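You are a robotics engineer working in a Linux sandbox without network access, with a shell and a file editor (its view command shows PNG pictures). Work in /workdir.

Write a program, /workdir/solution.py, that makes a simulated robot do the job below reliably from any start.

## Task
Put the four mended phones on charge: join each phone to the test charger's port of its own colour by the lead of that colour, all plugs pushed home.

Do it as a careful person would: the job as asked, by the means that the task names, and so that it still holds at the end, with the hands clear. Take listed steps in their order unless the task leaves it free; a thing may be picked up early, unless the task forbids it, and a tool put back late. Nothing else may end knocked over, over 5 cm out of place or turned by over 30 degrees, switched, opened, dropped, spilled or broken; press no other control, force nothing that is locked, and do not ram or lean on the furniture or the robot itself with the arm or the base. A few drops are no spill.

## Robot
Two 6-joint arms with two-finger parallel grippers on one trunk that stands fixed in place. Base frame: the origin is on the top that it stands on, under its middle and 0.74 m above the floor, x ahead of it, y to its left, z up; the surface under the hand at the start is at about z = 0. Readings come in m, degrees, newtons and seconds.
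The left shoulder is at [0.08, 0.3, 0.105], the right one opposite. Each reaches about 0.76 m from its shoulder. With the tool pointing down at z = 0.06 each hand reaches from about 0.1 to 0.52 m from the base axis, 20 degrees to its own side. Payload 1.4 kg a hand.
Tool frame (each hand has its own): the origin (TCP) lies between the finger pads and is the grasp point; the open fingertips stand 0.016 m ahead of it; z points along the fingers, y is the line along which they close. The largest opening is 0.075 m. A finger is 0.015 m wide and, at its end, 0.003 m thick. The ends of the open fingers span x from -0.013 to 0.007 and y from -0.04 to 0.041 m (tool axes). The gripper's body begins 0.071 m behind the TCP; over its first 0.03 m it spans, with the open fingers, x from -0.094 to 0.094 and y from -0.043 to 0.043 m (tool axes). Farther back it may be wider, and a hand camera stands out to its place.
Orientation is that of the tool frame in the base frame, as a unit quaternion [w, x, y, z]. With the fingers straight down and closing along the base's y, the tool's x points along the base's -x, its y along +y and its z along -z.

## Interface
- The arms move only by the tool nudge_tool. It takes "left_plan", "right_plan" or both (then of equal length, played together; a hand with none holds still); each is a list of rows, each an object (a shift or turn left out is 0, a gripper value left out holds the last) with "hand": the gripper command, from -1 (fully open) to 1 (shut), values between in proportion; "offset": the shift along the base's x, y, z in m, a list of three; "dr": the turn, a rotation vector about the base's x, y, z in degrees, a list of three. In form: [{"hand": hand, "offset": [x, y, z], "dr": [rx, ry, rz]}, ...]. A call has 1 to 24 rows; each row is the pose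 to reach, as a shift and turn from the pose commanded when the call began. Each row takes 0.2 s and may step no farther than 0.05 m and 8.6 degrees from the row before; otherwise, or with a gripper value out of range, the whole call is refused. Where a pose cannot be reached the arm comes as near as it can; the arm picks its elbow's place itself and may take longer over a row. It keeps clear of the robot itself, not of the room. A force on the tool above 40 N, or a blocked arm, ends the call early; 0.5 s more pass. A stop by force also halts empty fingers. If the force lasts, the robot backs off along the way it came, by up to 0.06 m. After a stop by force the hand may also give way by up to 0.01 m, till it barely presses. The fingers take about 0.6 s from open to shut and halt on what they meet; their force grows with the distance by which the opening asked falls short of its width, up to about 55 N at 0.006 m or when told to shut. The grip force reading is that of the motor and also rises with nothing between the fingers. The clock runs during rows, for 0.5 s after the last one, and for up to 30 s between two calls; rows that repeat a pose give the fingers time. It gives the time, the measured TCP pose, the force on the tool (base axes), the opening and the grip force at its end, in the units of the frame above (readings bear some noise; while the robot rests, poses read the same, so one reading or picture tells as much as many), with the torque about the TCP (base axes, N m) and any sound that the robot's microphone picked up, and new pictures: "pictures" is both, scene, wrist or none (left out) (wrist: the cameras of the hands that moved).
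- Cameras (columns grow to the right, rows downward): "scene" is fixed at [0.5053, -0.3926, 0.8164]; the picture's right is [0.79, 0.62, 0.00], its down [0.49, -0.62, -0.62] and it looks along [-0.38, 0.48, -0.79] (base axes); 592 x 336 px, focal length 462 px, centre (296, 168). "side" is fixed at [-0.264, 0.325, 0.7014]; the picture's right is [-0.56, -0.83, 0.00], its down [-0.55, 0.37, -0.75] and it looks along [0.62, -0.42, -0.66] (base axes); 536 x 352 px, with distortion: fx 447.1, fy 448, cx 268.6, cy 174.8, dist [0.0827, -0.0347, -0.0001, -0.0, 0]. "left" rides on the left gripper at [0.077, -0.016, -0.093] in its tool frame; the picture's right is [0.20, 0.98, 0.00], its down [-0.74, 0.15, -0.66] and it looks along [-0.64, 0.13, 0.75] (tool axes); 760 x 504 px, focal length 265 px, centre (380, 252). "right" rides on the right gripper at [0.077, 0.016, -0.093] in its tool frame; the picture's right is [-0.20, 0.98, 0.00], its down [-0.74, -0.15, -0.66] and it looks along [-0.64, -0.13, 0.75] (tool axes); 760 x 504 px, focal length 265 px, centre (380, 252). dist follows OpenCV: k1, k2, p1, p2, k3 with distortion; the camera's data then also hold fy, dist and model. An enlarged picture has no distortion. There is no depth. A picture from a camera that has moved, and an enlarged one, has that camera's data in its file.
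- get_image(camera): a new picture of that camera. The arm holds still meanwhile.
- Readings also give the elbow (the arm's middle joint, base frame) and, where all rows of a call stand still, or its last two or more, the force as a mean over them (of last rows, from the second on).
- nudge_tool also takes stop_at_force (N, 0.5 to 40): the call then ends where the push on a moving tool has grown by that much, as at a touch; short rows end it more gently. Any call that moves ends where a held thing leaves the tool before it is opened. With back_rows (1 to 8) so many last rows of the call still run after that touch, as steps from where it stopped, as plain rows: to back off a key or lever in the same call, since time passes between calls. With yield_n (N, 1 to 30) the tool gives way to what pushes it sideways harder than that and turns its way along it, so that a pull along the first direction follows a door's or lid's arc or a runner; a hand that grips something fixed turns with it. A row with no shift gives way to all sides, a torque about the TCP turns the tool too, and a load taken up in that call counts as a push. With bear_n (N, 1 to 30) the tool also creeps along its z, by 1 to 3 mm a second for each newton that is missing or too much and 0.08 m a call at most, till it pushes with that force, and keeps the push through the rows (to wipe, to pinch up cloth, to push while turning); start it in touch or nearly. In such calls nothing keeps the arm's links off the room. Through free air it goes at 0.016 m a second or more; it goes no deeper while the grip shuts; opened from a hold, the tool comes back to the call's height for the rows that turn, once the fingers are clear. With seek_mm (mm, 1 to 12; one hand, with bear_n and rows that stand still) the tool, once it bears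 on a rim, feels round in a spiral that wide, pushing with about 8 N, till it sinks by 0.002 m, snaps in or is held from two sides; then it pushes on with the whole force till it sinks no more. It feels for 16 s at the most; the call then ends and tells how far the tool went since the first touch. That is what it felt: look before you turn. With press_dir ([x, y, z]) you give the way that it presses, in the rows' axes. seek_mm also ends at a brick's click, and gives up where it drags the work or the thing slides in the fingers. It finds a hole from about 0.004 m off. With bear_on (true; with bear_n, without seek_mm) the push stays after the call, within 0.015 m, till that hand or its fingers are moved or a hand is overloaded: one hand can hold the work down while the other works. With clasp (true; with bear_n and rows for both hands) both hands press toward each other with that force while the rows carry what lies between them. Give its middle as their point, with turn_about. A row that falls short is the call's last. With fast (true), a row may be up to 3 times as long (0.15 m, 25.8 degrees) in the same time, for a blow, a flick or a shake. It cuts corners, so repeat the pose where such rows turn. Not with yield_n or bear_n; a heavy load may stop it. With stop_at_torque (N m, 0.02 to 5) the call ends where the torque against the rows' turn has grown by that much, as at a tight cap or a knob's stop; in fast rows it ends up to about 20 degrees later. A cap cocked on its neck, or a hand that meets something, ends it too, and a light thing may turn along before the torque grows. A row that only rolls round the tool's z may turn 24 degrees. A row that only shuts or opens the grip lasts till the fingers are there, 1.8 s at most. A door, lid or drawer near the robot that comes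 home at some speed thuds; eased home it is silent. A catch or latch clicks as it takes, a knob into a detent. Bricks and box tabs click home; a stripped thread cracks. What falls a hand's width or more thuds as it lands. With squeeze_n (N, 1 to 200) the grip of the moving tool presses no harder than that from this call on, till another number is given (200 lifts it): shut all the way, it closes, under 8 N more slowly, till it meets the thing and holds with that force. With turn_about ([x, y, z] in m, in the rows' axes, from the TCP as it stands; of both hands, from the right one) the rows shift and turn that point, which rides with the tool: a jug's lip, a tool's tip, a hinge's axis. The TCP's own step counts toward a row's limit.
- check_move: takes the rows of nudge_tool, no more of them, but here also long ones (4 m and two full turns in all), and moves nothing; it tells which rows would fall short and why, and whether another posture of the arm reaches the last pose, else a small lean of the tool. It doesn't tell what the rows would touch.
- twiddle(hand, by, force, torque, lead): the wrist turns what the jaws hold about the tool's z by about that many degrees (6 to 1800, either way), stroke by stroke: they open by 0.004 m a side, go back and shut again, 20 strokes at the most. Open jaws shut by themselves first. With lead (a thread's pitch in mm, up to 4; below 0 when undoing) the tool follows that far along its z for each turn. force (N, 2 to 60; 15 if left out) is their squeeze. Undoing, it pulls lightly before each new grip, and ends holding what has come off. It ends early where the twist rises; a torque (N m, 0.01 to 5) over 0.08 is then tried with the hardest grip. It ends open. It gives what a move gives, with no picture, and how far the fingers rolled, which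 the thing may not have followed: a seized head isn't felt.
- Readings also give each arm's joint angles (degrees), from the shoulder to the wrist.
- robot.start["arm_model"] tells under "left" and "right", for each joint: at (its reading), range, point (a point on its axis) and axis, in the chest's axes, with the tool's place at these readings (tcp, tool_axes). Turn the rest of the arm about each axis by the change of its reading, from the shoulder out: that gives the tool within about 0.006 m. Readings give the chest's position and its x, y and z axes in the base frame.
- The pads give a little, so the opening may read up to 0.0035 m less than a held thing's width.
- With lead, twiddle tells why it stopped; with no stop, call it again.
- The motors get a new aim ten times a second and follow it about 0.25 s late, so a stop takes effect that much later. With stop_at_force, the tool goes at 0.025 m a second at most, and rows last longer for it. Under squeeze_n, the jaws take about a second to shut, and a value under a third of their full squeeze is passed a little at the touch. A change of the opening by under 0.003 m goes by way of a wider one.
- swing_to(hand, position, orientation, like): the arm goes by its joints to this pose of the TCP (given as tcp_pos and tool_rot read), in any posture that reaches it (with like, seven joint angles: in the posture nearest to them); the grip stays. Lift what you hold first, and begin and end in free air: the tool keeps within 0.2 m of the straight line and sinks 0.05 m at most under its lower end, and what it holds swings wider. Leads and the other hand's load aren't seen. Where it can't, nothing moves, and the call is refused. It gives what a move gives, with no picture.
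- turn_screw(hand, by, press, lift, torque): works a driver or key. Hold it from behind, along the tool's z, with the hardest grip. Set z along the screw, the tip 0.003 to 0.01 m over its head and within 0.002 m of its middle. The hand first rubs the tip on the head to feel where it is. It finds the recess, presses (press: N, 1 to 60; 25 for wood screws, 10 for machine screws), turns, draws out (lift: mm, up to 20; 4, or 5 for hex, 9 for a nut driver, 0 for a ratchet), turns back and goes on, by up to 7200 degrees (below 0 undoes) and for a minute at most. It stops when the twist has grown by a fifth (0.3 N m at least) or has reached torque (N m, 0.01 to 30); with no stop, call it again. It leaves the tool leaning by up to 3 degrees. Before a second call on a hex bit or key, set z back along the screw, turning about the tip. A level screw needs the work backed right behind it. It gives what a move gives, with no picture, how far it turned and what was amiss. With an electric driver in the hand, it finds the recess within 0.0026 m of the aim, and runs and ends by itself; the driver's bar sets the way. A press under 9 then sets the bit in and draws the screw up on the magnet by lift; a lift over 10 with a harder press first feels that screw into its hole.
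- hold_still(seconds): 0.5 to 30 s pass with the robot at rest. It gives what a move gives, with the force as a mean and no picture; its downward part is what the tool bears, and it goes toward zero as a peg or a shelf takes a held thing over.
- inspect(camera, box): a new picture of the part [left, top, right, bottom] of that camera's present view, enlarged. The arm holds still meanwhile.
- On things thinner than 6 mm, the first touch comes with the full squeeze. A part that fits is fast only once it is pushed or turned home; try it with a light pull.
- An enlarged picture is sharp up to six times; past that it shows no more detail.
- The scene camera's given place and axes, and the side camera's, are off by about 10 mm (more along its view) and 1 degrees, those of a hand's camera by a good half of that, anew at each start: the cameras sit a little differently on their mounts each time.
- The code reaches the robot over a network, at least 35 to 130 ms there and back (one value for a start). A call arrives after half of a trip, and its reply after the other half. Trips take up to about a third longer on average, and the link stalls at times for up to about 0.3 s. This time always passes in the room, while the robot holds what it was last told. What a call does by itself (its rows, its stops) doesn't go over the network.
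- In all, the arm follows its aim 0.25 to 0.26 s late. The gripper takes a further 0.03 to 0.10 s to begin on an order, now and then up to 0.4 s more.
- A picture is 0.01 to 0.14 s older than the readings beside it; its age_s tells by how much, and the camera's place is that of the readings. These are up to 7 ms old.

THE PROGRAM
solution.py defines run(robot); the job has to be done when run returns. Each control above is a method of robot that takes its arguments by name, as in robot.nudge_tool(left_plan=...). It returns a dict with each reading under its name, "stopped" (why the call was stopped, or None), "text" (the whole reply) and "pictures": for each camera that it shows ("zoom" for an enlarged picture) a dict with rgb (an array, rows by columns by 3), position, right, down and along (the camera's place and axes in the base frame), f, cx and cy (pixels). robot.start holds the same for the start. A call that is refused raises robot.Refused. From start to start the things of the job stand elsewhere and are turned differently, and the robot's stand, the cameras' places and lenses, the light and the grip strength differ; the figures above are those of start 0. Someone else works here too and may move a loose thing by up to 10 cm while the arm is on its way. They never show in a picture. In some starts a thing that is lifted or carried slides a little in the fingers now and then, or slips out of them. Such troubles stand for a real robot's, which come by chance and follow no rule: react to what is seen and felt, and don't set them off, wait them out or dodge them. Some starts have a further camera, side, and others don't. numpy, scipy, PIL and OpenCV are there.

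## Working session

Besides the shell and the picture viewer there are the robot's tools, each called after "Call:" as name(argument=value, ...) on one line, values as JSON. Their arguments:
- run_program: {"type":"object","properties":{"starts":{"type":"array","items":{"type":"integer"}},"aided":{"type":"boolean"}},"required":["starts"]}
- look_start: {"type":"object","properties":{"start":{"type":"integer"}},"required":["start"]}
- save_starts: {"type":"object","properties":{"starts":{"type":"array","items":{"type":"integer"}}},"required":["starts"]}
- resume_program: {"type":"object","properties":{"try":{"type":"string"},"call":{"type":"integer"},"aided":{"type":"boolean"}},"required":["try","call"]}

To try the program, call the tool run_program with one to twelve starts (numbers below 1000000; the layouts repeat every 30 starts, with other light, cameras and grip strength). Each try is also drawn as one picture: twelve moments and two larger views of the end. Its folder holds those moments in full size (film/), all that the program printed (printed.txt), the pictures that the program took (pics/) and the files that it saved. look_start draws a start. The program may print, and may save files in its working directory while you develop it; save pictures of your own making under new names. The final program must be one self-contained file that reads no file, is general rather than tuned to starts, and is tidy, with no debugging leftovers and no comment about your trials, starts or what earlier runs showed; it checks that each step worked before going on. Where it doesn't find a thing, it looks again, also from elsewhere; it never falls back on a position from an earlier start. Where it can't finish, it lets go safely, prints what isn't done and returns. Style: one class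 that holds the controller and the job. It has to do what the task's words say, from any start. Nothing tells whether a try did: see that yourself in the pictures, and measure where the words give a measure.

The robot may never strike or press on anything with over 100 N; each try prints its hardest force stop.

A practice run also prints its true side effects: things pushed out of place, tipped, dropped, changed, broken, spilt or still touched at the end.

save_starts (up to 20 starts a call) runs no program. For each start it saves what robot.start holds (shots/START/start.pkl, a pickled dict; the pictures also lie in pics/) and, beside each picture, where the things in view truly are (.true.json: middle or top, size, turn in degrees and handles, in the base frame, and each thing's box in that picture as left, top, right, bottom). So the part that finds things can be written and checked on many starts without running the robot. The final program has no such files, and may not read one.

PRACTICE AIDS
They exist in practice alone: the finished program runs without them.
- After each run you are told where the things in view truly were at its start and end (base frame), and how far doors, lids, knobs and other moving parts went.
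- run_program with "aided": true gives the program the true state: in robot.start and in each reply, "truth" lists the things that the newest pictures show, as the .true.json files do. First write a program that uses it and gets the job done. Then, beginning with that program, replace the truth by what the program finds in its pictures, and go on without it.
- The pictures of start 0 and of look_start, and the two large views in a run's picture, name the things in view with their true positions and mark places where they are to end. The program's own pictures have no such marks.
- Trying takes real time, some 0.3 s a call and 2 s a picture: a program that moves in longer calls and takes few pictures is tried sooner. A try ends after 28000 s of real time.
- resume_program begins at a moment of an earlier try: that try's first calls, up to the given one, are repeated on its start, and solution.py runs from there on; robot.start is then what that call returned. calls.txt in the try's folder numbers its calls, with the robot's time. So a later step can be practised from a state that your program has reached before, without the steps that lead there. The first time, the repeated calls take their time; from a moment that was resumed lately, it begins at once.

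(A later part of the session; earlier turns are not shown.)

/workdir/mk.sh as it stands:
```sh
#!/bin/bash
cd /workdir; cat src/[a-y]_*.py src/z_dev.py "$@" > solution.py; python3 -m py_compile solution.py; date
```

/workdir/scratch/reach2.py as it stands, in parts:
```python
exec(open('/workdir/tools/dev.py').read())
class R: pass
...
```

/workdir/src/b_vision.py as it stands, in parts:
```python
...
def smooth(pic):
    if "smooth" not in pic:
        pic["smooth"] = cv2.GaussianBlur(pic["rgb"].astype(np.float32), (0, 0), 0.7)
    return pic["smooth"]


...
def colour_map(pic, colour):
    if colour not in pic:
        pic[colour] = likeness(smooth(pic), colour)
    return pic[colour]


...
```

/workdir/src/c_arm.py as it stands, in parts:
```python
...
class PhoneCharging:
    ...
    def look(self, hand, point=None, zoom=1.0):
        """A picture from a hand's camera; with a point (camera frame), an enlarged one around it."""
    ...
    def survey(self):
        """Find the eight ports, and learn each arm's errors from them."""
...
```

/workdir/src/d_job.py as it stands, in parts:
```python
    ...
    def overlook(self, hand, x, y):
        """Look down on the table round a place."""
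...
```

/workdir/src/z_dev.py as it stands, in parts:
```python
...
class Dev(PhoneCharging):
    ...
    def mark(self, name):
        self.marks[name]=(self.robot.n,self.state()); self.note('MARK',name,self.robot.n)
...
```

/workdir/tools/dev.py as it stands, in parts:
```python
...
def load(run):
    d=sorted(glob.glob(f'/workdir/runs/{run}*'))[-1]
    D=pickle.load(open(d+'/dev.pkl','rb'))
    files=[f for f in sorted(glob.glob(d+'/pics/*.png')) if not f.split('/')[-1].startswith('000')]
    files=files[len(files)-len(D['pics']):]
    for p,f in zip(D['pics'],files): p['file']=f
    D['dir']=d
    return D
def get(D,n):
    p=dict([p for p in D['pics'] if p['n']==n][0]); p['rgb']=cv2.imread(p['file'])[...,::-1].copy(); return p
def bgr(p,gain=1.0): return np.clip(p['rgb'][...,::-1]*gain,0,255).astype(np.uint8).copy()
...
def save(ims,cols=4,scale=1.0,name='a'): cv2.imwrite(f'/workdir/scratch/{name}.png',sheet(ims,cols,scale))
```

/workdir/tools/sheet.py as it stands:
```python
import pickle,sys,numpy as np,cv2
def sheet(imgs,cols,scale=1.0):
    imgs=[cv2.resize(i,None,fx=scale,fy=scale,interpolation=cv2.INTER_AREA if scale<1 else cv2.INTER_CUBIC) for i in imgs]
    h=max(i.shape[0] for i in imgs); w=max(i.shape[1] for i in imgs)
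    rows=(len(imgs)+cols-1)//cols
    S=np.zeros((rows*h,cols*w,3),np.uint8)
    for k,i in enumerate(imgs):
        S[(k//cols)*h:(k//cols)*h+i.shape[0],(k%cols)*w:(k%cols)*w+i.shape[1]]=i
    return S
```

```bash
cd /workdir; grep -E "fingers (l|r)|calib|row|rms" runs/021_start1/log.txt | cut -c1-170; sed -n '/STEP 0/,/STEP 2/p' runs/021_start1/log.txt | grep -v sees | cut -c1-150; sed -n '/STEP 6/,/STEP 7/p' runs/021_start1/log.txt | head -12 | cut -c1-150
```

```text
[3|2] fingers left [ 0.55 -1.39  5.82] [-0.38 78.6  -0.26]
[24|17] fingers right [-0.41  2.    5.69] [-1.02 78.18 -0.69]
[38|29] calib 51 [-0.63 -0.57  0.47  0.43  0.79  2.59] [-2.3  -0.03 -1.43] [ 1.86  0.69 -2.29 -1.02 -1.36 -1.47] [-1.02 -1.85 -1.66] 
 row 0.4378286963731109 2.292580066586883 {('blue', 'narrow'): [441.6, -104.7, 31.1], ('blue', 'wide'): [438.9, -33.1, 31.0], ('green', 'narrow'): [428.9, 229.7, 30.9], (
 rms [1.27 0.72 1.72 1.12 1.21 0.69]
[45|31]    sees ('green', 'narrow') 0.93 0.0 [356.14 -68.87   4.09] [ -0.  -0. -36.]
[45|31]    sees ('blue', 'narrow') 0.63 0.0 [ 416.76 -255.28    4.26] [ 0.  0. 18.]
[48|33]    sees ('green', 'narrow') 0.95 0.0 [353.26 -71.94   4.77] [ -0.  -0. -36.]
[48|33]    sees ('yellow', 'narrow') 0.93 0.0 [371.61 106.71   4.3 ] [  0.  -0. -27.]
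[48|33]    sees ('blue', 'narrow') 0.82 0.0 [ 415.6  -257.1     3.58] [ 0.  0. 36.]
[56|36]    sees ('red', 'narrow') 0.93 0.0 [325.65 281.16   5.72] [-0.  0. 36.]
[56|36]    sees ('green', 'narrow') 0.92 0.0 [353.2  -74.73   4.47] [  0.  -0. -36.]
[56|36]    sees ('yellow', 'narrow') 0.89 0.0 [369.94 104.9    4.53] [  0.  -0. -27.]
[60|38]    sees ('red', 'narrow') 0.89 0.0 [329.62 282.06   4.69] [-0.  0. 36.]
[60|38]    sees ('green', 'narrow') 0.62 0.0 [401.4  -16.22   5.77] [  0.  -0. -36.]
[60|38]    sees ('yellow', 'narrow') 0.9 0.0 [375.29 104.02   4.77] [  0.   0. -18.]
[64|40]    sees ('red', 'narrow') 0.93 0.0 [325.26 280.7    6.94] [-0.  0. 36.]
[64|40]    sees ('green', 'narrow') 0.93 0.0 [352.9  -73.68   4.62] [  0.  -0. -36.]
[64|40]    sees ('yellow', 'narrow') 0.9 0.0 [370.47 105.21   4.43] [  0.  -0. -27.]
[82|50]    sees ('red', 'narrow') 0.94 0.0 [325.24 282.53   6.65] [-0.  0. 36.]
[82|50]    sees ('green', 'narrow') 0.92 0.0 [354.68 -72.36   4.42] [  0.  -0. -36.]
[82|50]    sees ('yellow', 'narrow') 0.91 0.0 [371.65 106.94   4.43] [  0.  -0. -27.]
[129|79]    sees ('green', 'narrow') 0.92 0.0 [354.79 -72.73   4.42] [  0.  -0. -36.]
[129|79]    sees ('yellow', 'narrow') 0.92 0.0 [381.65 104.99   5.  ] [ 0.  0. 27.]
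[133|81]   close narrow 0.78 (np.float64(0.41), '[390.89 -24.32  10.15] [14.41  1.72 -3.71]', np.float64(0.14))
[147|89]    sees ('green', 'narrow') 0.92 0.0 [355.32 -73.49   4.42] [  0.  -0. -36.]
[147|89]    sees ('yellow', 'narrow') 0.92 0.0 [409.69 128.14   4.68] [ 0. -0.  9.]
[185|112] STEP 2 set_aside yellow narrow
[188|114]    sees ('red', 'narrow') 0.95 0.0 [327.88 283.72   4.79] [-0.  0. 36.]
[188|114]    sees ('yellow', 'narrow') 0.9 0.0 [410.7  126.87   4.87] [-0.  0.  9.]
[191|116]   close narrow 0.95 (np.float64(0.77), '[411.23 125.06   5.06] [-1.34  0.18  8.54]', np.float64(0.0))
[195|118]   close narrow 0.9 (np.float64(0.68), '[410.38 124.44   4.32] [-1.08  0.97  8.61]', np.float64(0.0))
[211|128]    sees ('red', 'narrow') 0.91 0.0 [329.41 281.18   4.46] [ 0.  0. 36.]
[253|153] STEP 4 plug_in red narrow
[256|155]    sees ('red', 'narrow') 0.92 0.0 [333.   234.56   4.03] [-0.  0. 63.]
[256|155] PLUG ('red', 'narrow') ['left'] ['left']
[261|157]   close narrow 0.94 (np.float64(0.91), '[333.   238.36   4.5 ] [ 0.88  0.18 62.44]', np.float64(0.0))
[264|159]   close narrow 0.93 (np.float64(0.9), '[333.71 239.08   4.24] [ 0.6   1.02 62.7 ]', np.float64(0.0))
[296|177] TRY left ('red', 'narrow') (0, 0.0005) True
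[300|180] STEP 5 plug_in green narrow
[303|182]    sees ('green', 'narrow') 0.95 0.0 [357.37 -78.68   4.36] [  0.  -0. -36.]
[303|182]    sees ('yellow', 'narrow') 0.9 0.09 [270.46  59.42   4.25] [ 0.  0. 36.]
[303|182] PLUG ('green', 'narrow') ['left'] ['left']
[307|184]   close narrow 0.93 (np.float64(0.91), '[358.42 -79.43   5.88] [ -2.     1.26 -36.64]', np.float64(0.0))
[310|186]   close narrow 0.9 (np.float64(0.7), '[358.85 -77.34   5.81] [ -1.09   3.57 -35.95]', np.float64(0.0))
[353|211] TRY left ('green', 'narrow') (0, 0.0005) False
[387|231] TRY left ('green', 'narrow') (0, 0.002) False
[421|251] TRY left ('green', 'narrow') (0, -0.001) False
[455|271] TRY left ('green', 'narrow') (0.001, 0.001) False
[485|289] TRY left ('green', 'narrow') (-0.001, 0.001) False
[497|294] STEP 5 plug_in green narrow
[505|300]    sees ('yellow', 'narrow') 0.65 0.08 [342.39  13.91   4.71] [ 0.  0. 36.]
[508|302]    sees ('green', 'narrow') 0.67 0.01 [360.82 277.1    5.64] [-0.  0. 36.]
[508|302]    sees ('yellow', 'narrow') 0.9 0.0 [256.68  73.32   3.04] [-0.  0. 63.]
[508|302] PLUG ('green', 'narrow') ['left'] ['left']
[513|304]   close narrow 0.55 (np.float64(0.42), '[362.23 277.5   11.74] [ -8.92 -10.68  55.74]', np.float64(0.0))
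[513|304] STEP 5 plug_in green narrow
[522|310]    sees ('yellow', 'narrow') 0.65 0.08 [341.95  13.4    4.98] [-0.  0. 27.]
[525|312]    sees ('green', 'narrow') 0.67 0.0 [360.54 277.55   5.64] [-0.  0. 36.]
[525|312]    sees ('yellow', 'narrow') 0.89 0.0 [256.06  73.93   3.07] [ 0.  0. 63.]
[525|312] PLUG ('green', 'narrow') ['left'] ['left']
[529|314]   close narrow 0.54 (np.float64(0.41), '[362.43 277.63  11.41] [ -9.95 -11.12  55.55]', np.float64(0.0))
[535|318]    sees ('blue', 'narrow') 0.88 0.0 [ 417.67 -254.23    4.32] [ 0.  0. 27.]
[543|322]   close narrow 0.66 None
[547|324]    sees ('blue', 'narrow') 0.88 0.0 [ 418.16 -257.26    4.27] [ 0.  0. 27.]
[559|330]    sees ('blue', 'narrow') 0.89 0.0 [ 418.24 -257.24    4.27] [ 0.  0. 27.]
[566|335] STEP 7 plug_in blue narrow
[570|337]    sees ('blue', 'narrow') 0.91 0.0 [ 419.2  -256.17    4.48] [ 0.  0. 27.]
[570|337] PLUG ('blue', 'narrow') ['right'] ['right']
[574|339]   close narrow 0.88 (np.float64(0.51), '[ 423.07 -253.75    5.23] [ 1.94  0.68 30.16]', np.float64(0.0))
[577|341]   close narrow 0.61 (np.float64(0.09), '[ 422.64 -256.62    3.42] [ 0.06 -1.85 22.09]', np.float64(0.0))
[577|341] STEP 7 plug_in blue narrow
[581|343]    sees ('blue', 'narrow') 0.91 0.0 [ 418.87 -254.76    4.24] [ 0.  0. 27.]
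[581|343] PLUG ('blue', 'narrow') ['right'] ['right']
[585|345]   close narrow 0.88 (np.float64(0.52), '[ 423.13 -253.89    4.97] [ 2.1   0.6  30.21]', np.float64(0.0))
[589|347]   close narrow 0.61 (np.float64(0.09), '[ 422.32 -256.36    3.47] [ 0.2  -1.71 24.87]', np.float64(0.0))
[589|347] STEP 7 plug_in blue narrow
[592|349]    sees ('blue', 'narrow') 0.91 0.0 [ 419.19 -254.3     4.25] [ 0.  0. 27.]
[592|349] PLUG ('blue', 'narrow') ['right'] ['right']
[596|351]   close narrow 0.88 (np.float64(0.54), '[ 423.38 -253.95    4.99] [ 1.81  0.75 30.18]', np.float64(0.0))
[600|353]   close narrow 0.63 (np.float64(0.09), '[ 422.47 -256.15    3.73] [ 0.12 -1.13 26.96]', np.float64(0.0))
[600|354] STEP 8 plug_in yellow narrow
[604|356]    sees ('yellow', 'narrow') 0.93 0.0 [251.29  82.44   4.47] [ 0.  0. 63.]
[604|356]    sees ('blue', 'narrow') 0.87 0.0 [ 381.72 -196.25    3.99] [ 0.  0. 36.]
[604|356] PLUG ('yellow', 'narrow') ['right'] ['right']
[610|358]   close narrow 0.94 (np.float64(0.93), '[253.22  85.     7.24] [ 1.21  1.82 64.38]', np.float64(0.0))
[612|360]   close narrow 0.91 (np.float64(0.88), '[255.63  84.65   6.57] [ 0.85  2.18 63.98]', np.float64(0.0))
[642|377] TRY right ('yellow', 'narrow') (0, 0.0005) True
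[60|38] STEP 0 plug_in yellow wide
[64|40] PLUG ('yellow', 'wide') ['left', 'right'] ['left', 'right']
[68|42]   close wide 0.93 (np.float64(0.96), '[347.5   42.19   3.06] [ -1.72   0.22 -23.85]', np.float64(0.04))
[72|44]   close wide 0.91 (np.float64(0.93), '[347.75  42.5    3.06] [ -1.28   0.26 -23.57]', np.float64(0.02))
[72|44]   down [-1.03  0.66  3.77] [-0.6   0.7  -3.87] [ 0.15 -0.18  0.19]
[75|46]   close wide 0.92 (np.float64(0.92), '[347.65  42.66   3.02] [ -1.17   0.29 -23.6 ]', np.float64(0.02))
[75|46]   down [-0.06 -0.28  3.8 ] [-1.51 -0.24 -3.48] [ 0.04 -0.14 -0.34]
[78|48]   close wide 0.91 (np.float64(0.92), '[347.97  42.9    2.89] [ -1.26   0.32 -23.6 ]', np.float64(0.02))
[78|48]   down [-0.98  0.32  3.85] [-0.76  0.32 -3.9 ] [0.03 0.05 0.06]
[78|48] TROUBLE the fingers do not get round the plug
[78|48] STEP 0 plug_in yellow wide
[82|50] PLUG ('yellow', 'wide') ['left', 'right'] ['left', 'right']
[86|52]   close wide 0.92 (np.float64(0.96), '[347.49  42.37   3.39] [ -1.81   0.25 -23.91]', np.float64(0.0))
[90|54]   close wide 0.91 (np.float64(0.93), '[347.65  42.49   3.14] [ -1.31   0.25 -23.61]', np.float64(0.0))
[90|54]   down [-0.54  0.49  1.09] [-0.11  0.42 -1.19] [-0.16  0.43  0.2 ]
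[92|55]   width 0.0147
[93|57]   held (np.float64(0.32), '[-0.8   0.02  0.09] [-0.08  0.48  0.04]')
[97|58]   width 0.0147
[97|59]   port 48 (np.float64(1.0), '[ 3.98  0.45 -1.5 ] [0.04 0.46 0.25]')
[102|61]   held (np.float64(0.29), '[-1.5   0.04  0.45] [-0.06  0.95  0.03]')
[102|61]   sight (31, '[-0.   -0.82  0.56] [0. 0. 0.]')
[102|61]     nose [-17.83  -0.6   -0.38] [-0.24 -0.08 -0.  ]
[105|63]   sight (18, '[-0.    0.17  0.41] [0. 0. 0.]')
[105|63]     nose [-4.2  -1.88  2.67] [-0.11 -0.23 -0.19]
[109|65]   sight (13, '[-0.    0.02 -0.1 ] [0. 0. 0.]')
[109|65]     nose [-4.8  -0.23  3.49] [0.02 0.09 0.08]
[112|67]   sight (18, '[-0.   -0.19 -0.06] [0. 0. 0.]')
[112|67]     nose [-5.93  0.76  1.26] [0.23 0.22 0.08]
[115|69]   sight (14, '[-0.   -0.03  0.19] [0. 0. 0.]')
[115|69]     nose [-4.62 -0.45  3.19] [0.03 0.05 0.18]
[119|70]   touch [ 2.6  -0.88  0.65] [ 0.04  0.14 -0.16]
[122|72]   press 13.0 [15.33  0.64  1.54] [-0.31 -0.95  0.14] ['heard: snap']
[124|73]   rest [11.22 -0.24  1.21] [-0.24 -0.39 -0.33]
[124|74] TRY left ('yellow', 'wide') (0, 0.0005) True
[127|76] MARK s0 76
[127|77] STEP 1 plug_in green wide
[129|79] PLUG ('green', 'wide') ['right', 'left'] ['left', 'right']
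[133|81]   close narrow 0.78 (np.float64(0.41), '[390.89 -24.32  10.15] [14.41  1.72 -3.71]', np.float64(0.14))
[137|83]   close wide 0.85 (np.float64(0.81), '[399.21 -21.98   4.09] [ -0.26   1.52 -29.57]', np.float64(0.03))
[137|83]   down [-0.33  1.76 14.86] [ -5.98  -0.21 -13.5 ] [-12.14  -1.3  -24.11]
[140|85]   close wide 0.88 (np.float64(0.57), '[406.88 -23.95   1.49] [ -4.54  -8.22 -30.13]', np.float64(0.1))
[140|85]   down [-11.91   2.05  10.66] [  2.77   1.55 -13.42] [-1.58 11.26  0.05]
[143|87]   close wide 0.82 (np.float64(0.59), '[402.3  -29.4    3.97] [ -1.48  -6.72 -28.19]', np.float64(0.13))
[143|87]   down [-8.06  6.3   2.18] [ 6.39  6.49 -5.38] [ 1.2  -0.05  2.5 ]
[143|87] TROUBLE the fingers do not get round the plug
[143|87] STEP 1 plug_in green wide
[147|89] PLUG ('green', 'wide') ['right', 'left'] ['left', 'right']
[151|91]   close wide 0.92 (np.float64(0.8), '[400.58 -27.67   3.62] [ -2.04  -0.41 -32.41]', np.float64(0.0))
[154|93]   close wide 0.9 (np.float64(0.72), '[400.06 -27.91   3.36] [ -1.75   0.61 -32.02]', np.float64(0.0))
[154|93]   down [0.04 1.55 1.87] [-0.54  1.62 -1.75] [ 0.28 -0.9   0.27]
[156|94]   width 0.0147
[158|96]   held (np.float64(0.28), '[-0.69  0.03  0.75] [-0.08  0.21  0.04]')
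[162|97]   width 0.0147
[162|98]   port 47 (np.float64(1.0), '[ 4.27  1.8  -1.22] [-0.05  0.49  0.32]')
[167|100]   held (np.float64(0.3), '[-1.68  0.05  1.23] [-0.07  0.7   0.03]')
[167|100]   sight (28, '[-0.   -1.38  0.36] [0. 0. 0.]')
[167|100]     nose [-15.58  -1.86  -0.64] [-0.34 -0.21 -0.1 ]
[170|102]   sight (12, '[-0.    0.19  0.15] [0. 0. 0.]')
[170|102]     nose [-5.8   0.09  2.59] [ 0.09 -0.12 -0.04]
[173|104]   sight (9, '[-0.    1.64  0.2 ] [0. 0. 0.]')
[173|104]     nose [-5.34 -1.4   2.93] [0.3  0.03 0.17]
[177|105]   touch [ 4.02 -1.1  -1.4 ] [-0.06 -0.04 -0.16]
[180|107]   press 13.0 [16.49 -0.93  0.1 ] [-0.49 -0.79  0.27] ['heard: snap']
[182|108]   rest [12.82 -1.74 -0.59] [-0.42 -0.21 -0.23]
[182|109] TRY left ('green', 'wide') (0, 0.0005) True
[185|111] MARK s1 111
[185|112] STEP 2 set_aside yellow narrow
[529|315] STEP 6 plug_in blue wide
[535|318]    sees ('blue', 'wide') 0.91 0.0 [ 383.05 -192.83    4.21] [ 0.  0. 27.]
[535|318]    sees ('blue', 'narrow') 0.88 0.0 [ 417.67 -254.23    4.32] [ 0.  0. 27.]
[535|318] PLUG ('blue', 'wide') ['right'] ['right', 'left']
[539|320]   close wide 0.85 (np.float64(0.59), '[ 389.12 -189.49    3.55] [ 1.37  0.83 30.15]', np.float64(0.0))
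[543|322]   close narrow 0.66 None
[543|322] TROUBLE the plug is not where it was
[543|322] STEP 6 plug_in blue wide
[547|324]    sees ('blue', 'wide') 0.91 0.0 [ 383.95 -195.38    4.19] [ 0.  0. 27.]
[547|324]    sees ('blue', 'narrow') 0.88 0.0 [ 418.16 -257.26    4.27] [ 0.  0. 27.]
[547|324] PLUG ('blue', 'wide') ['right'] ['right', 'left']
[551|326]   close wide 0.85 (np.float64(0.59), '[ 389.47 -190.96    3.43] [ 1.36  0.9  29.87]', np.float64(0.0))
```

View /workdir/runs/021_start1/film.png

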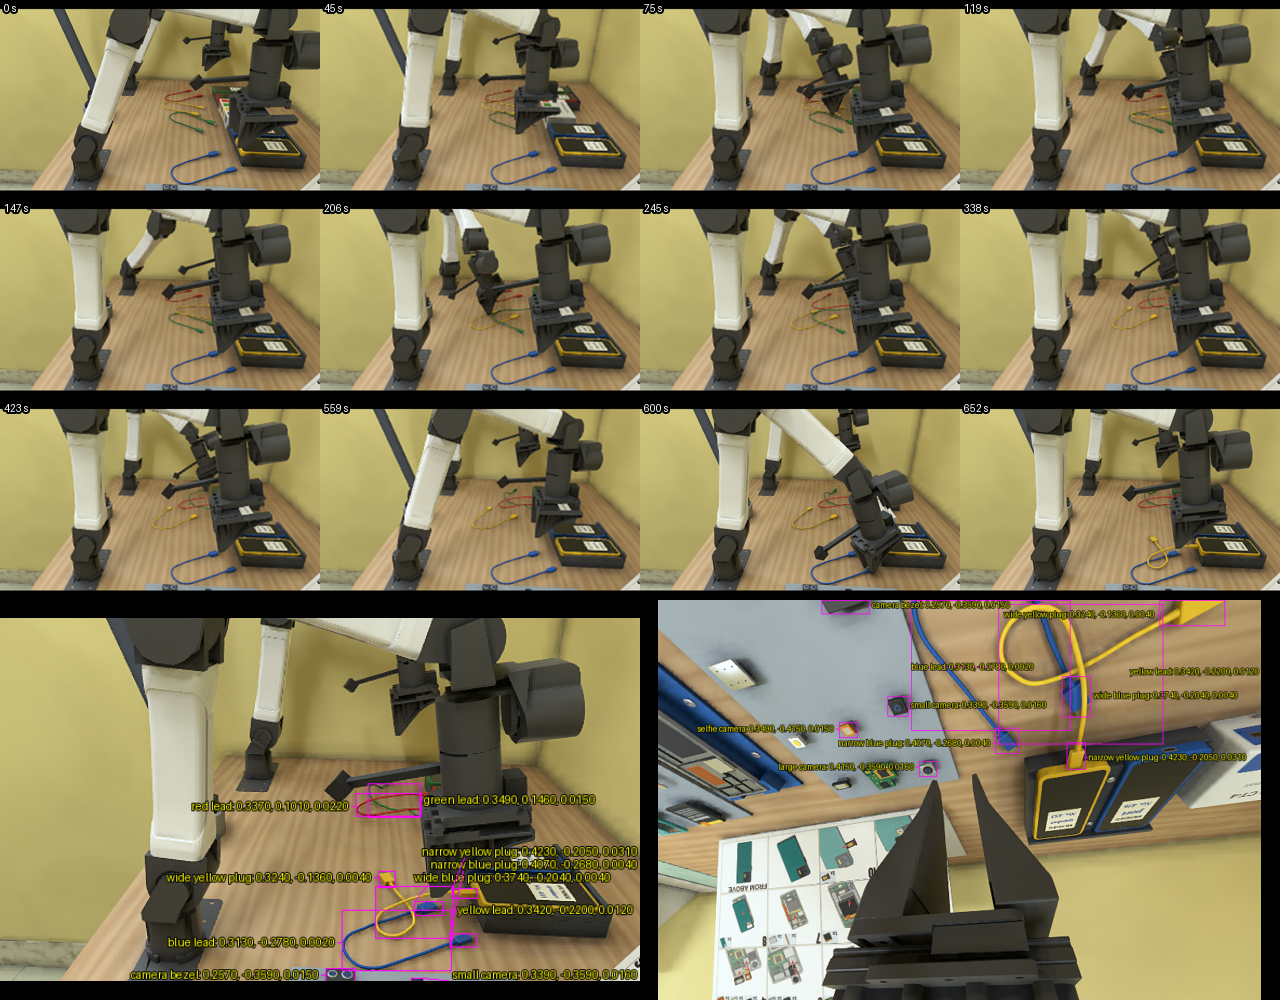

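```bash
cd /workdir; cat > tools/sn.py <<'E'
#!/usr/bin/env python3
"""sn.py RUN cols scale n... : pictures by call number (upright)"""
exec(open('/workdir/tools/dev.py').read())
D=load(sys.argv[1]); ims=[]
for n in sys.argv[4:]:
    p=get(D,int(n)); im=bgr(p)[::-1,::-1].copy(); cv2.putText(im,n,(5,28),0,1,(255,255,255),2); ims.append(im)
save(ims,int(sys.argv[2]),float(sys.argv[3]))
E
python3 - <<'E'
s=open('/workdir/tools/dev.py').read()
s=s.replace("if not f.split('/')[-1].startswith('000')]","if not f.split('/')[-1].startswith('000') and 'scene' not in f and 'side' not in f]")
s=s.replace("files=[f for f in sorted(glob.glob(d+'/pics/*.png'))","files=[f for f in sorted(glob.glob(d+'/pics/*.png'),key=lambda f:int(f.split('/')[-1].split('_')[0]))")
open('/workdir/tools/dev.py','w').write(s)
E
python3 tools/sn.py 021_start1/ 4 0.62 79 81 83 85 87 89 114 128 182 300 302 320 2>&1 | tail -3 || true; ls -d runs/021*
```

```text
    D=load(sys.argv[1]); ims=[]
  File "<string>", line 8, in load
NotADirectoryError: [Errno 20] Not a directory: '/workdir/runs/021_start1/solution.py/dev.pkl'
runs/021_start1
runs/021_start14
runs/021_start22
runs/021_start8
```

```bash
cd /workdir; sed -i "s|    d=sorted(glob.glob(f'/workdir/runs/{run}\*'))\[-1\]|    d='/workdir/runs/'+(run if 'start' in run else run.replace('_','_start'))|" tools/dev.py; python3 tools/sn.py 021_1 4 0.62 79 81 83 85 87 89 114 128 182 300 302 322
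```

```text
(no output)
```

View /workdir/scratch/a.png

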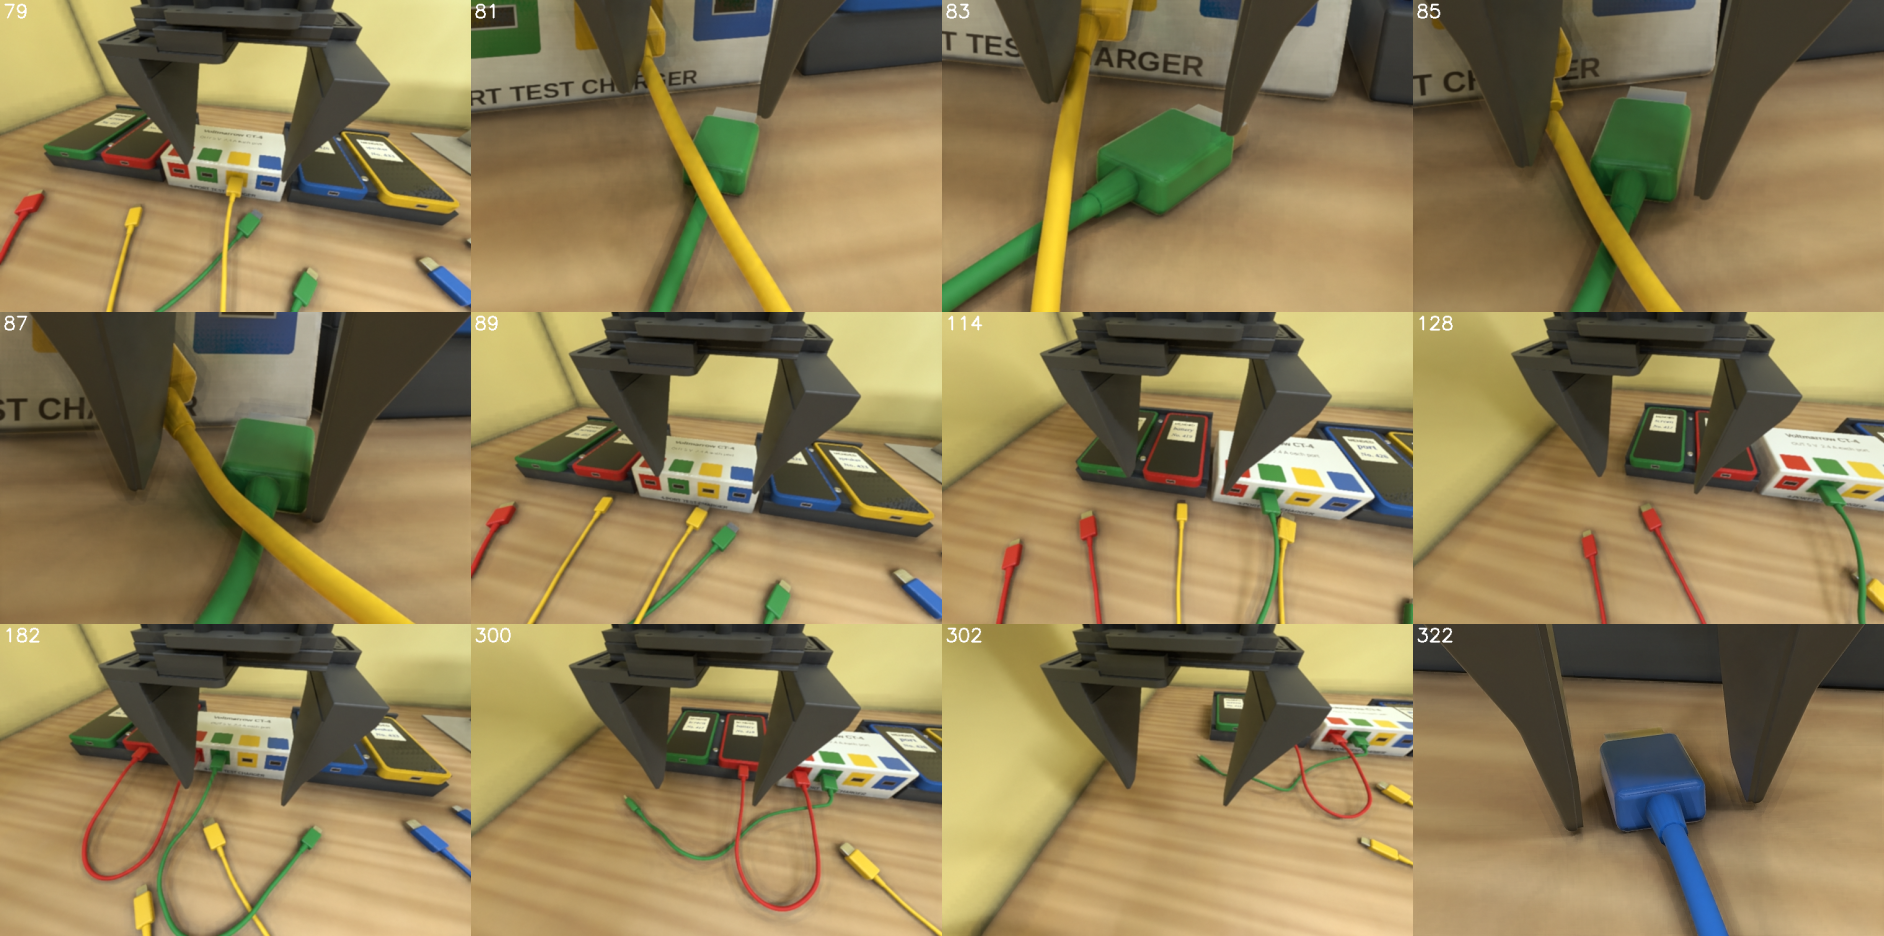

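```bash
cd /workdir; cl() { sed 's/np.float64//g; s/^\[[0-9]*|/[/; s/  */ /g; s/\[0\. 0\. 0\.\]//' | cut -c1-110; }; awk '/STEP 5/{c++} c==1' runs/021_start1/log.txt | grep -v sees | head -34 | cl; echo; awk '/STEP 5/{c++} c==1' runs/021_start22/log.txt | grep -v sees | head -26 | cl;  python3 tools/sn.py 021_1 4 0.62 186 189 191 193 195 205 210 293 2>&1 | tail -1
```

```text
[180] STEP 5 plug_in green narrow
[182] PLUG ('green', 'narrow') ['left'] ['left']
[184] close narrow 0.93 ((0.91), '[358.42 -79.43 5.88] [ -2. 1.26 -36.64]', (0.0))
[186] close narrow 0.9 ((0.7), '[358.85 -77.34 5.81] [ -1.09 3.57 -35.95]', (0.0))
[186] down [ 2.28 -2.44 0.07] [-1.22 -2.27 0.7 ] [ 0.61 -2.7 0.39]
[187] width 0.0113
[189] held ((0.23), '[ 0.21 -0.02 0.23] [-0.03 -2.01 0.01]')
[191] width 0.0113
[192] port 31 ((1.0), '[ 7.46 1.45 -2.7 ] [-0.55 0.26 0.13]')
[194] held ((0.23), '[-0.81 0. 0.72] [-0. -1.33 0.01]')
[194] sight (18, '[-0. 0.39 0.1 ] ')
[194] nose [-15.03 -0.27 -1.96] [-0.27 0.4 0.28]
[196] sight (10, '[-0. 0.94 0.24] ')
[196] nose [-5.74 -1.51 1.67] [0.21 0.14 0.15]
[198] sight (8, '[-0. 1.64 -0.08] ')
[198] nose [-5.39 -2.5 3.42] [ 0.06 -0.05 -0.22]
[200] sight (6, '[-0. 2.38 2.5 ] ')
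[200] nose [-5.69 -2.54 -0.45] [-0. -0.14 0.12]
[202] sight (8, '[ 0. 1.46 -0.6 ] ')
[202] nose [-4.47 -2.26 3.12] [ 0.11 -0.13 0.08]
[204] sight (8, '[-0. 1.33 -0.2 ] ')
[204] nose [-4.63 -2.35 3.28] [-0.15 0.13 -0.09]
[205] touch [-0.58 -0.1 -4.25] [-0.32 1.1 -0.4 ]
[207] press 13.0 [ 2.88 0.59 -4.16] [-0.21 0.98 -0.01] []
[208] press 16.0 [ 3.84 0.47 -3.93] [-0.22 0.96 0. ] []
[209] press 19.0 [ 4.59 0.61 -3.79] [-0.15 0.85 0.07] []
[210] rest [-0.9 -0.07 -6.1 ] [-0.07 2. -0.27]
[211] TRY left ('green', 'narrow') (0, 0.0005) False
[212] width 0.0113
[214] held ((0.21), '[-0.4 0. 0.52] [ 0. -1.54 0.01]')
[214] sight (2, '[-0. -3.57 -3.98] ')
[214] nose [-16.53 4.31 2.16] [-0.35 0.15 0.27]
[216] sight (5, '[-0. 0.84 2.1 ] ')
[216] nose [-3.34 -1.56 2.46] [-0.38 -0.22 0.17]

[226] STEP 5 plug_in green narrow
[229] PLUG ('green', 'narrow') ['left'] ['left']
[232] close narrow 0.94 ((0.64), '[ 362.18 -106.64 5.52] [ -1.34 -0.07 -39.52]', (0.0))
[234] close narrow 0.89 ((0.66), '[ 361.83 -107.34 5.06] [ -1.04 2.04 -39.35]', (0.0))
[234] down [ 0.65 -0.29 0.75] [-0.21 -0.2 -0.57] [ 0.37 -2.16 0.3 ]
[235] width 0.0115
[237] held ((0.21), '[0.01 0. 0.77] [-0.03 -0.32 0.01]')
[239] width 0.0115
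[240] port 31 ((1.0), '[ 8.55 1.48 -3.76] [-0.63 0.37 0.23]')
[242] held ((0.2), '[-0.46 0.02 1.02] [-0.01 0.19 0.01]')
[242] sight (17, '[-0. -0.34 0.6 ] ')
[242] nose [-13.05 -0.79 -0.35] [-0.46 -0.18 -0.14]
[244] sight (11, '[-0. 0.93 0.24] ')
[244] nose [-6.18 -2.68 2.75] [-0.03 0.15 -0.24]
[246] sight (3, '[-0. -0.4 3.2] ')
[246] nose [-5.77 -1.31 -0.13] [0.1 0.12 0.02]
[248] sight (7, '[-0. 2.13 -1.5 ] ')
[248] nose [-5.05 -3.04 4.21] [0.12 0.08 0.02]
[250] sight (5, '[-0. 2.17 2.49] ')
[250] nose [-6.3 -1.67 -0.67] [0.23 0.23 0.12]
[252] sight (7, '[-0. 1.57 -1.1 ] ')
[252] nose [-4.71 -2.9 4. ] [-0.1 -0.05 -0.21]
[253] touch [-0.52 -0.35 -4.17] [ 0.09 1.11 -0.42]
[255] press 13.0 [ 3.08 -0.54 -3.99] [ 0.01 0.92 -0.01] []
[256] press 16.0 [ 3.88 -0.56 -3.93] [0.01 0.86 0. ] []
[257] press 19.0 [ 4.7 -0.76 -3.55] [-0.09 0.73 0.1 ] []
IndexError: list index out of range
```

```bash
cd /workdir; python3 tools/sn.py 021_1 4 0.62 189 192 194 196 198 200 202 204 206 211 214 216 2>&1 | tail -1
```

```text
(no output)
```

View /workdir/scratch/a.png

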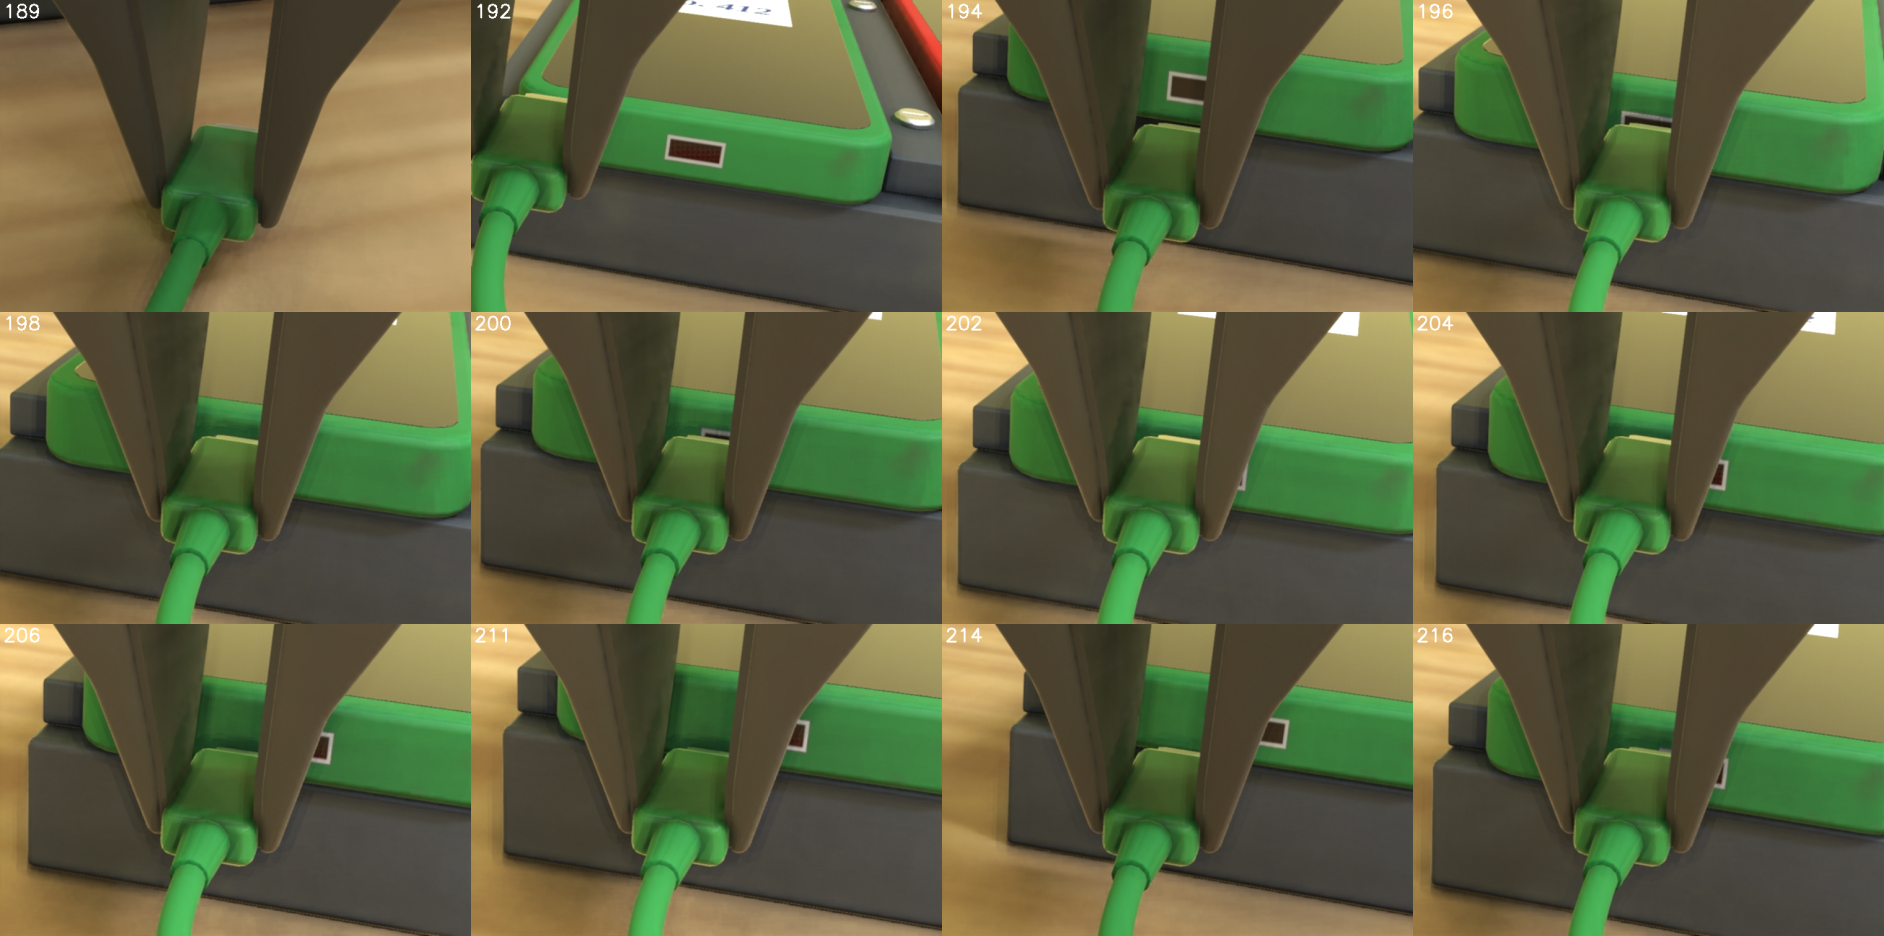

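```bash
cd /workdir; cat > scratch/e11.py <<'E'
def experiment(job):
    job.survey(); job.mark('survey')
    middle = job.middle()
    for hand, y in (("right", -0.17), ("right", -0.04), ("left", 0.05), ("left", 0.19)):
        job.overlook(hand, middle[0, 3] - 0.09, middle[1, 3] + y)
        job.look(hand,[0,-0.3,1],2.0)
    job.robot.get_image(camera='scene')
    job.mark('scan'); print(len(job.ports),len(job.plugs))
E
./mk.sh scratch/e11.py
cat > scratch/c1.py <<'E'
exec(open('/workdir/tools/dev.py').read())
ims=[]
for run,n,c in (('021_1',322,'blue'),('021_1',341,'blue'),('021_14',194,'blue'),('021_22',334,'blue'),('021_8',102,'yellow'),('021_22',370,'yellow')):
    D=load(run); p=get(D,n); m=colour_map(p,c); im=bgr(p)
    h=np.clip(m*200,0,255).astype(np.uint8); h=cv2.cvtColor(h,cv2.COLOR_GRAY2BGR); h[m>0.5,2]=0
    ims+=[im[::-1,::-1],h[::-1,::-1]]
    if c=='blue':
        k=smooth(p); sel=(k[...,2]>k[...,0]+10); print(np.percentile(m[sel],[5,25,50,75,95]), k[sel&(m<0.5)&(m>0.3)].mean(0), k[sel&(m>0.7)].mean(0))
save(ims,4,0.55)
E
python3 scratch/c1.py
```

```text
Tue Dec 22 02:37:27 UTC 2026
[0.39 0.55 0.96 1.09 1.12] [56.11 67.67 80.82] [ 42.19  85.02 150.68]
[0.29 0.49 0.98 1.1  1.11] [52.36 63.14 73.83] [ 40.4  84.7 150.7]
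[0.53 0.64 0.92 1.08 1.12] [59.15 65.73 82.96] [ 37.17  69.61 125.28]
[0.41 0.61 0.9  1.08 1.13] [50.23 61.14 72.5 ] [ 32.8   64.98 112.22]
```

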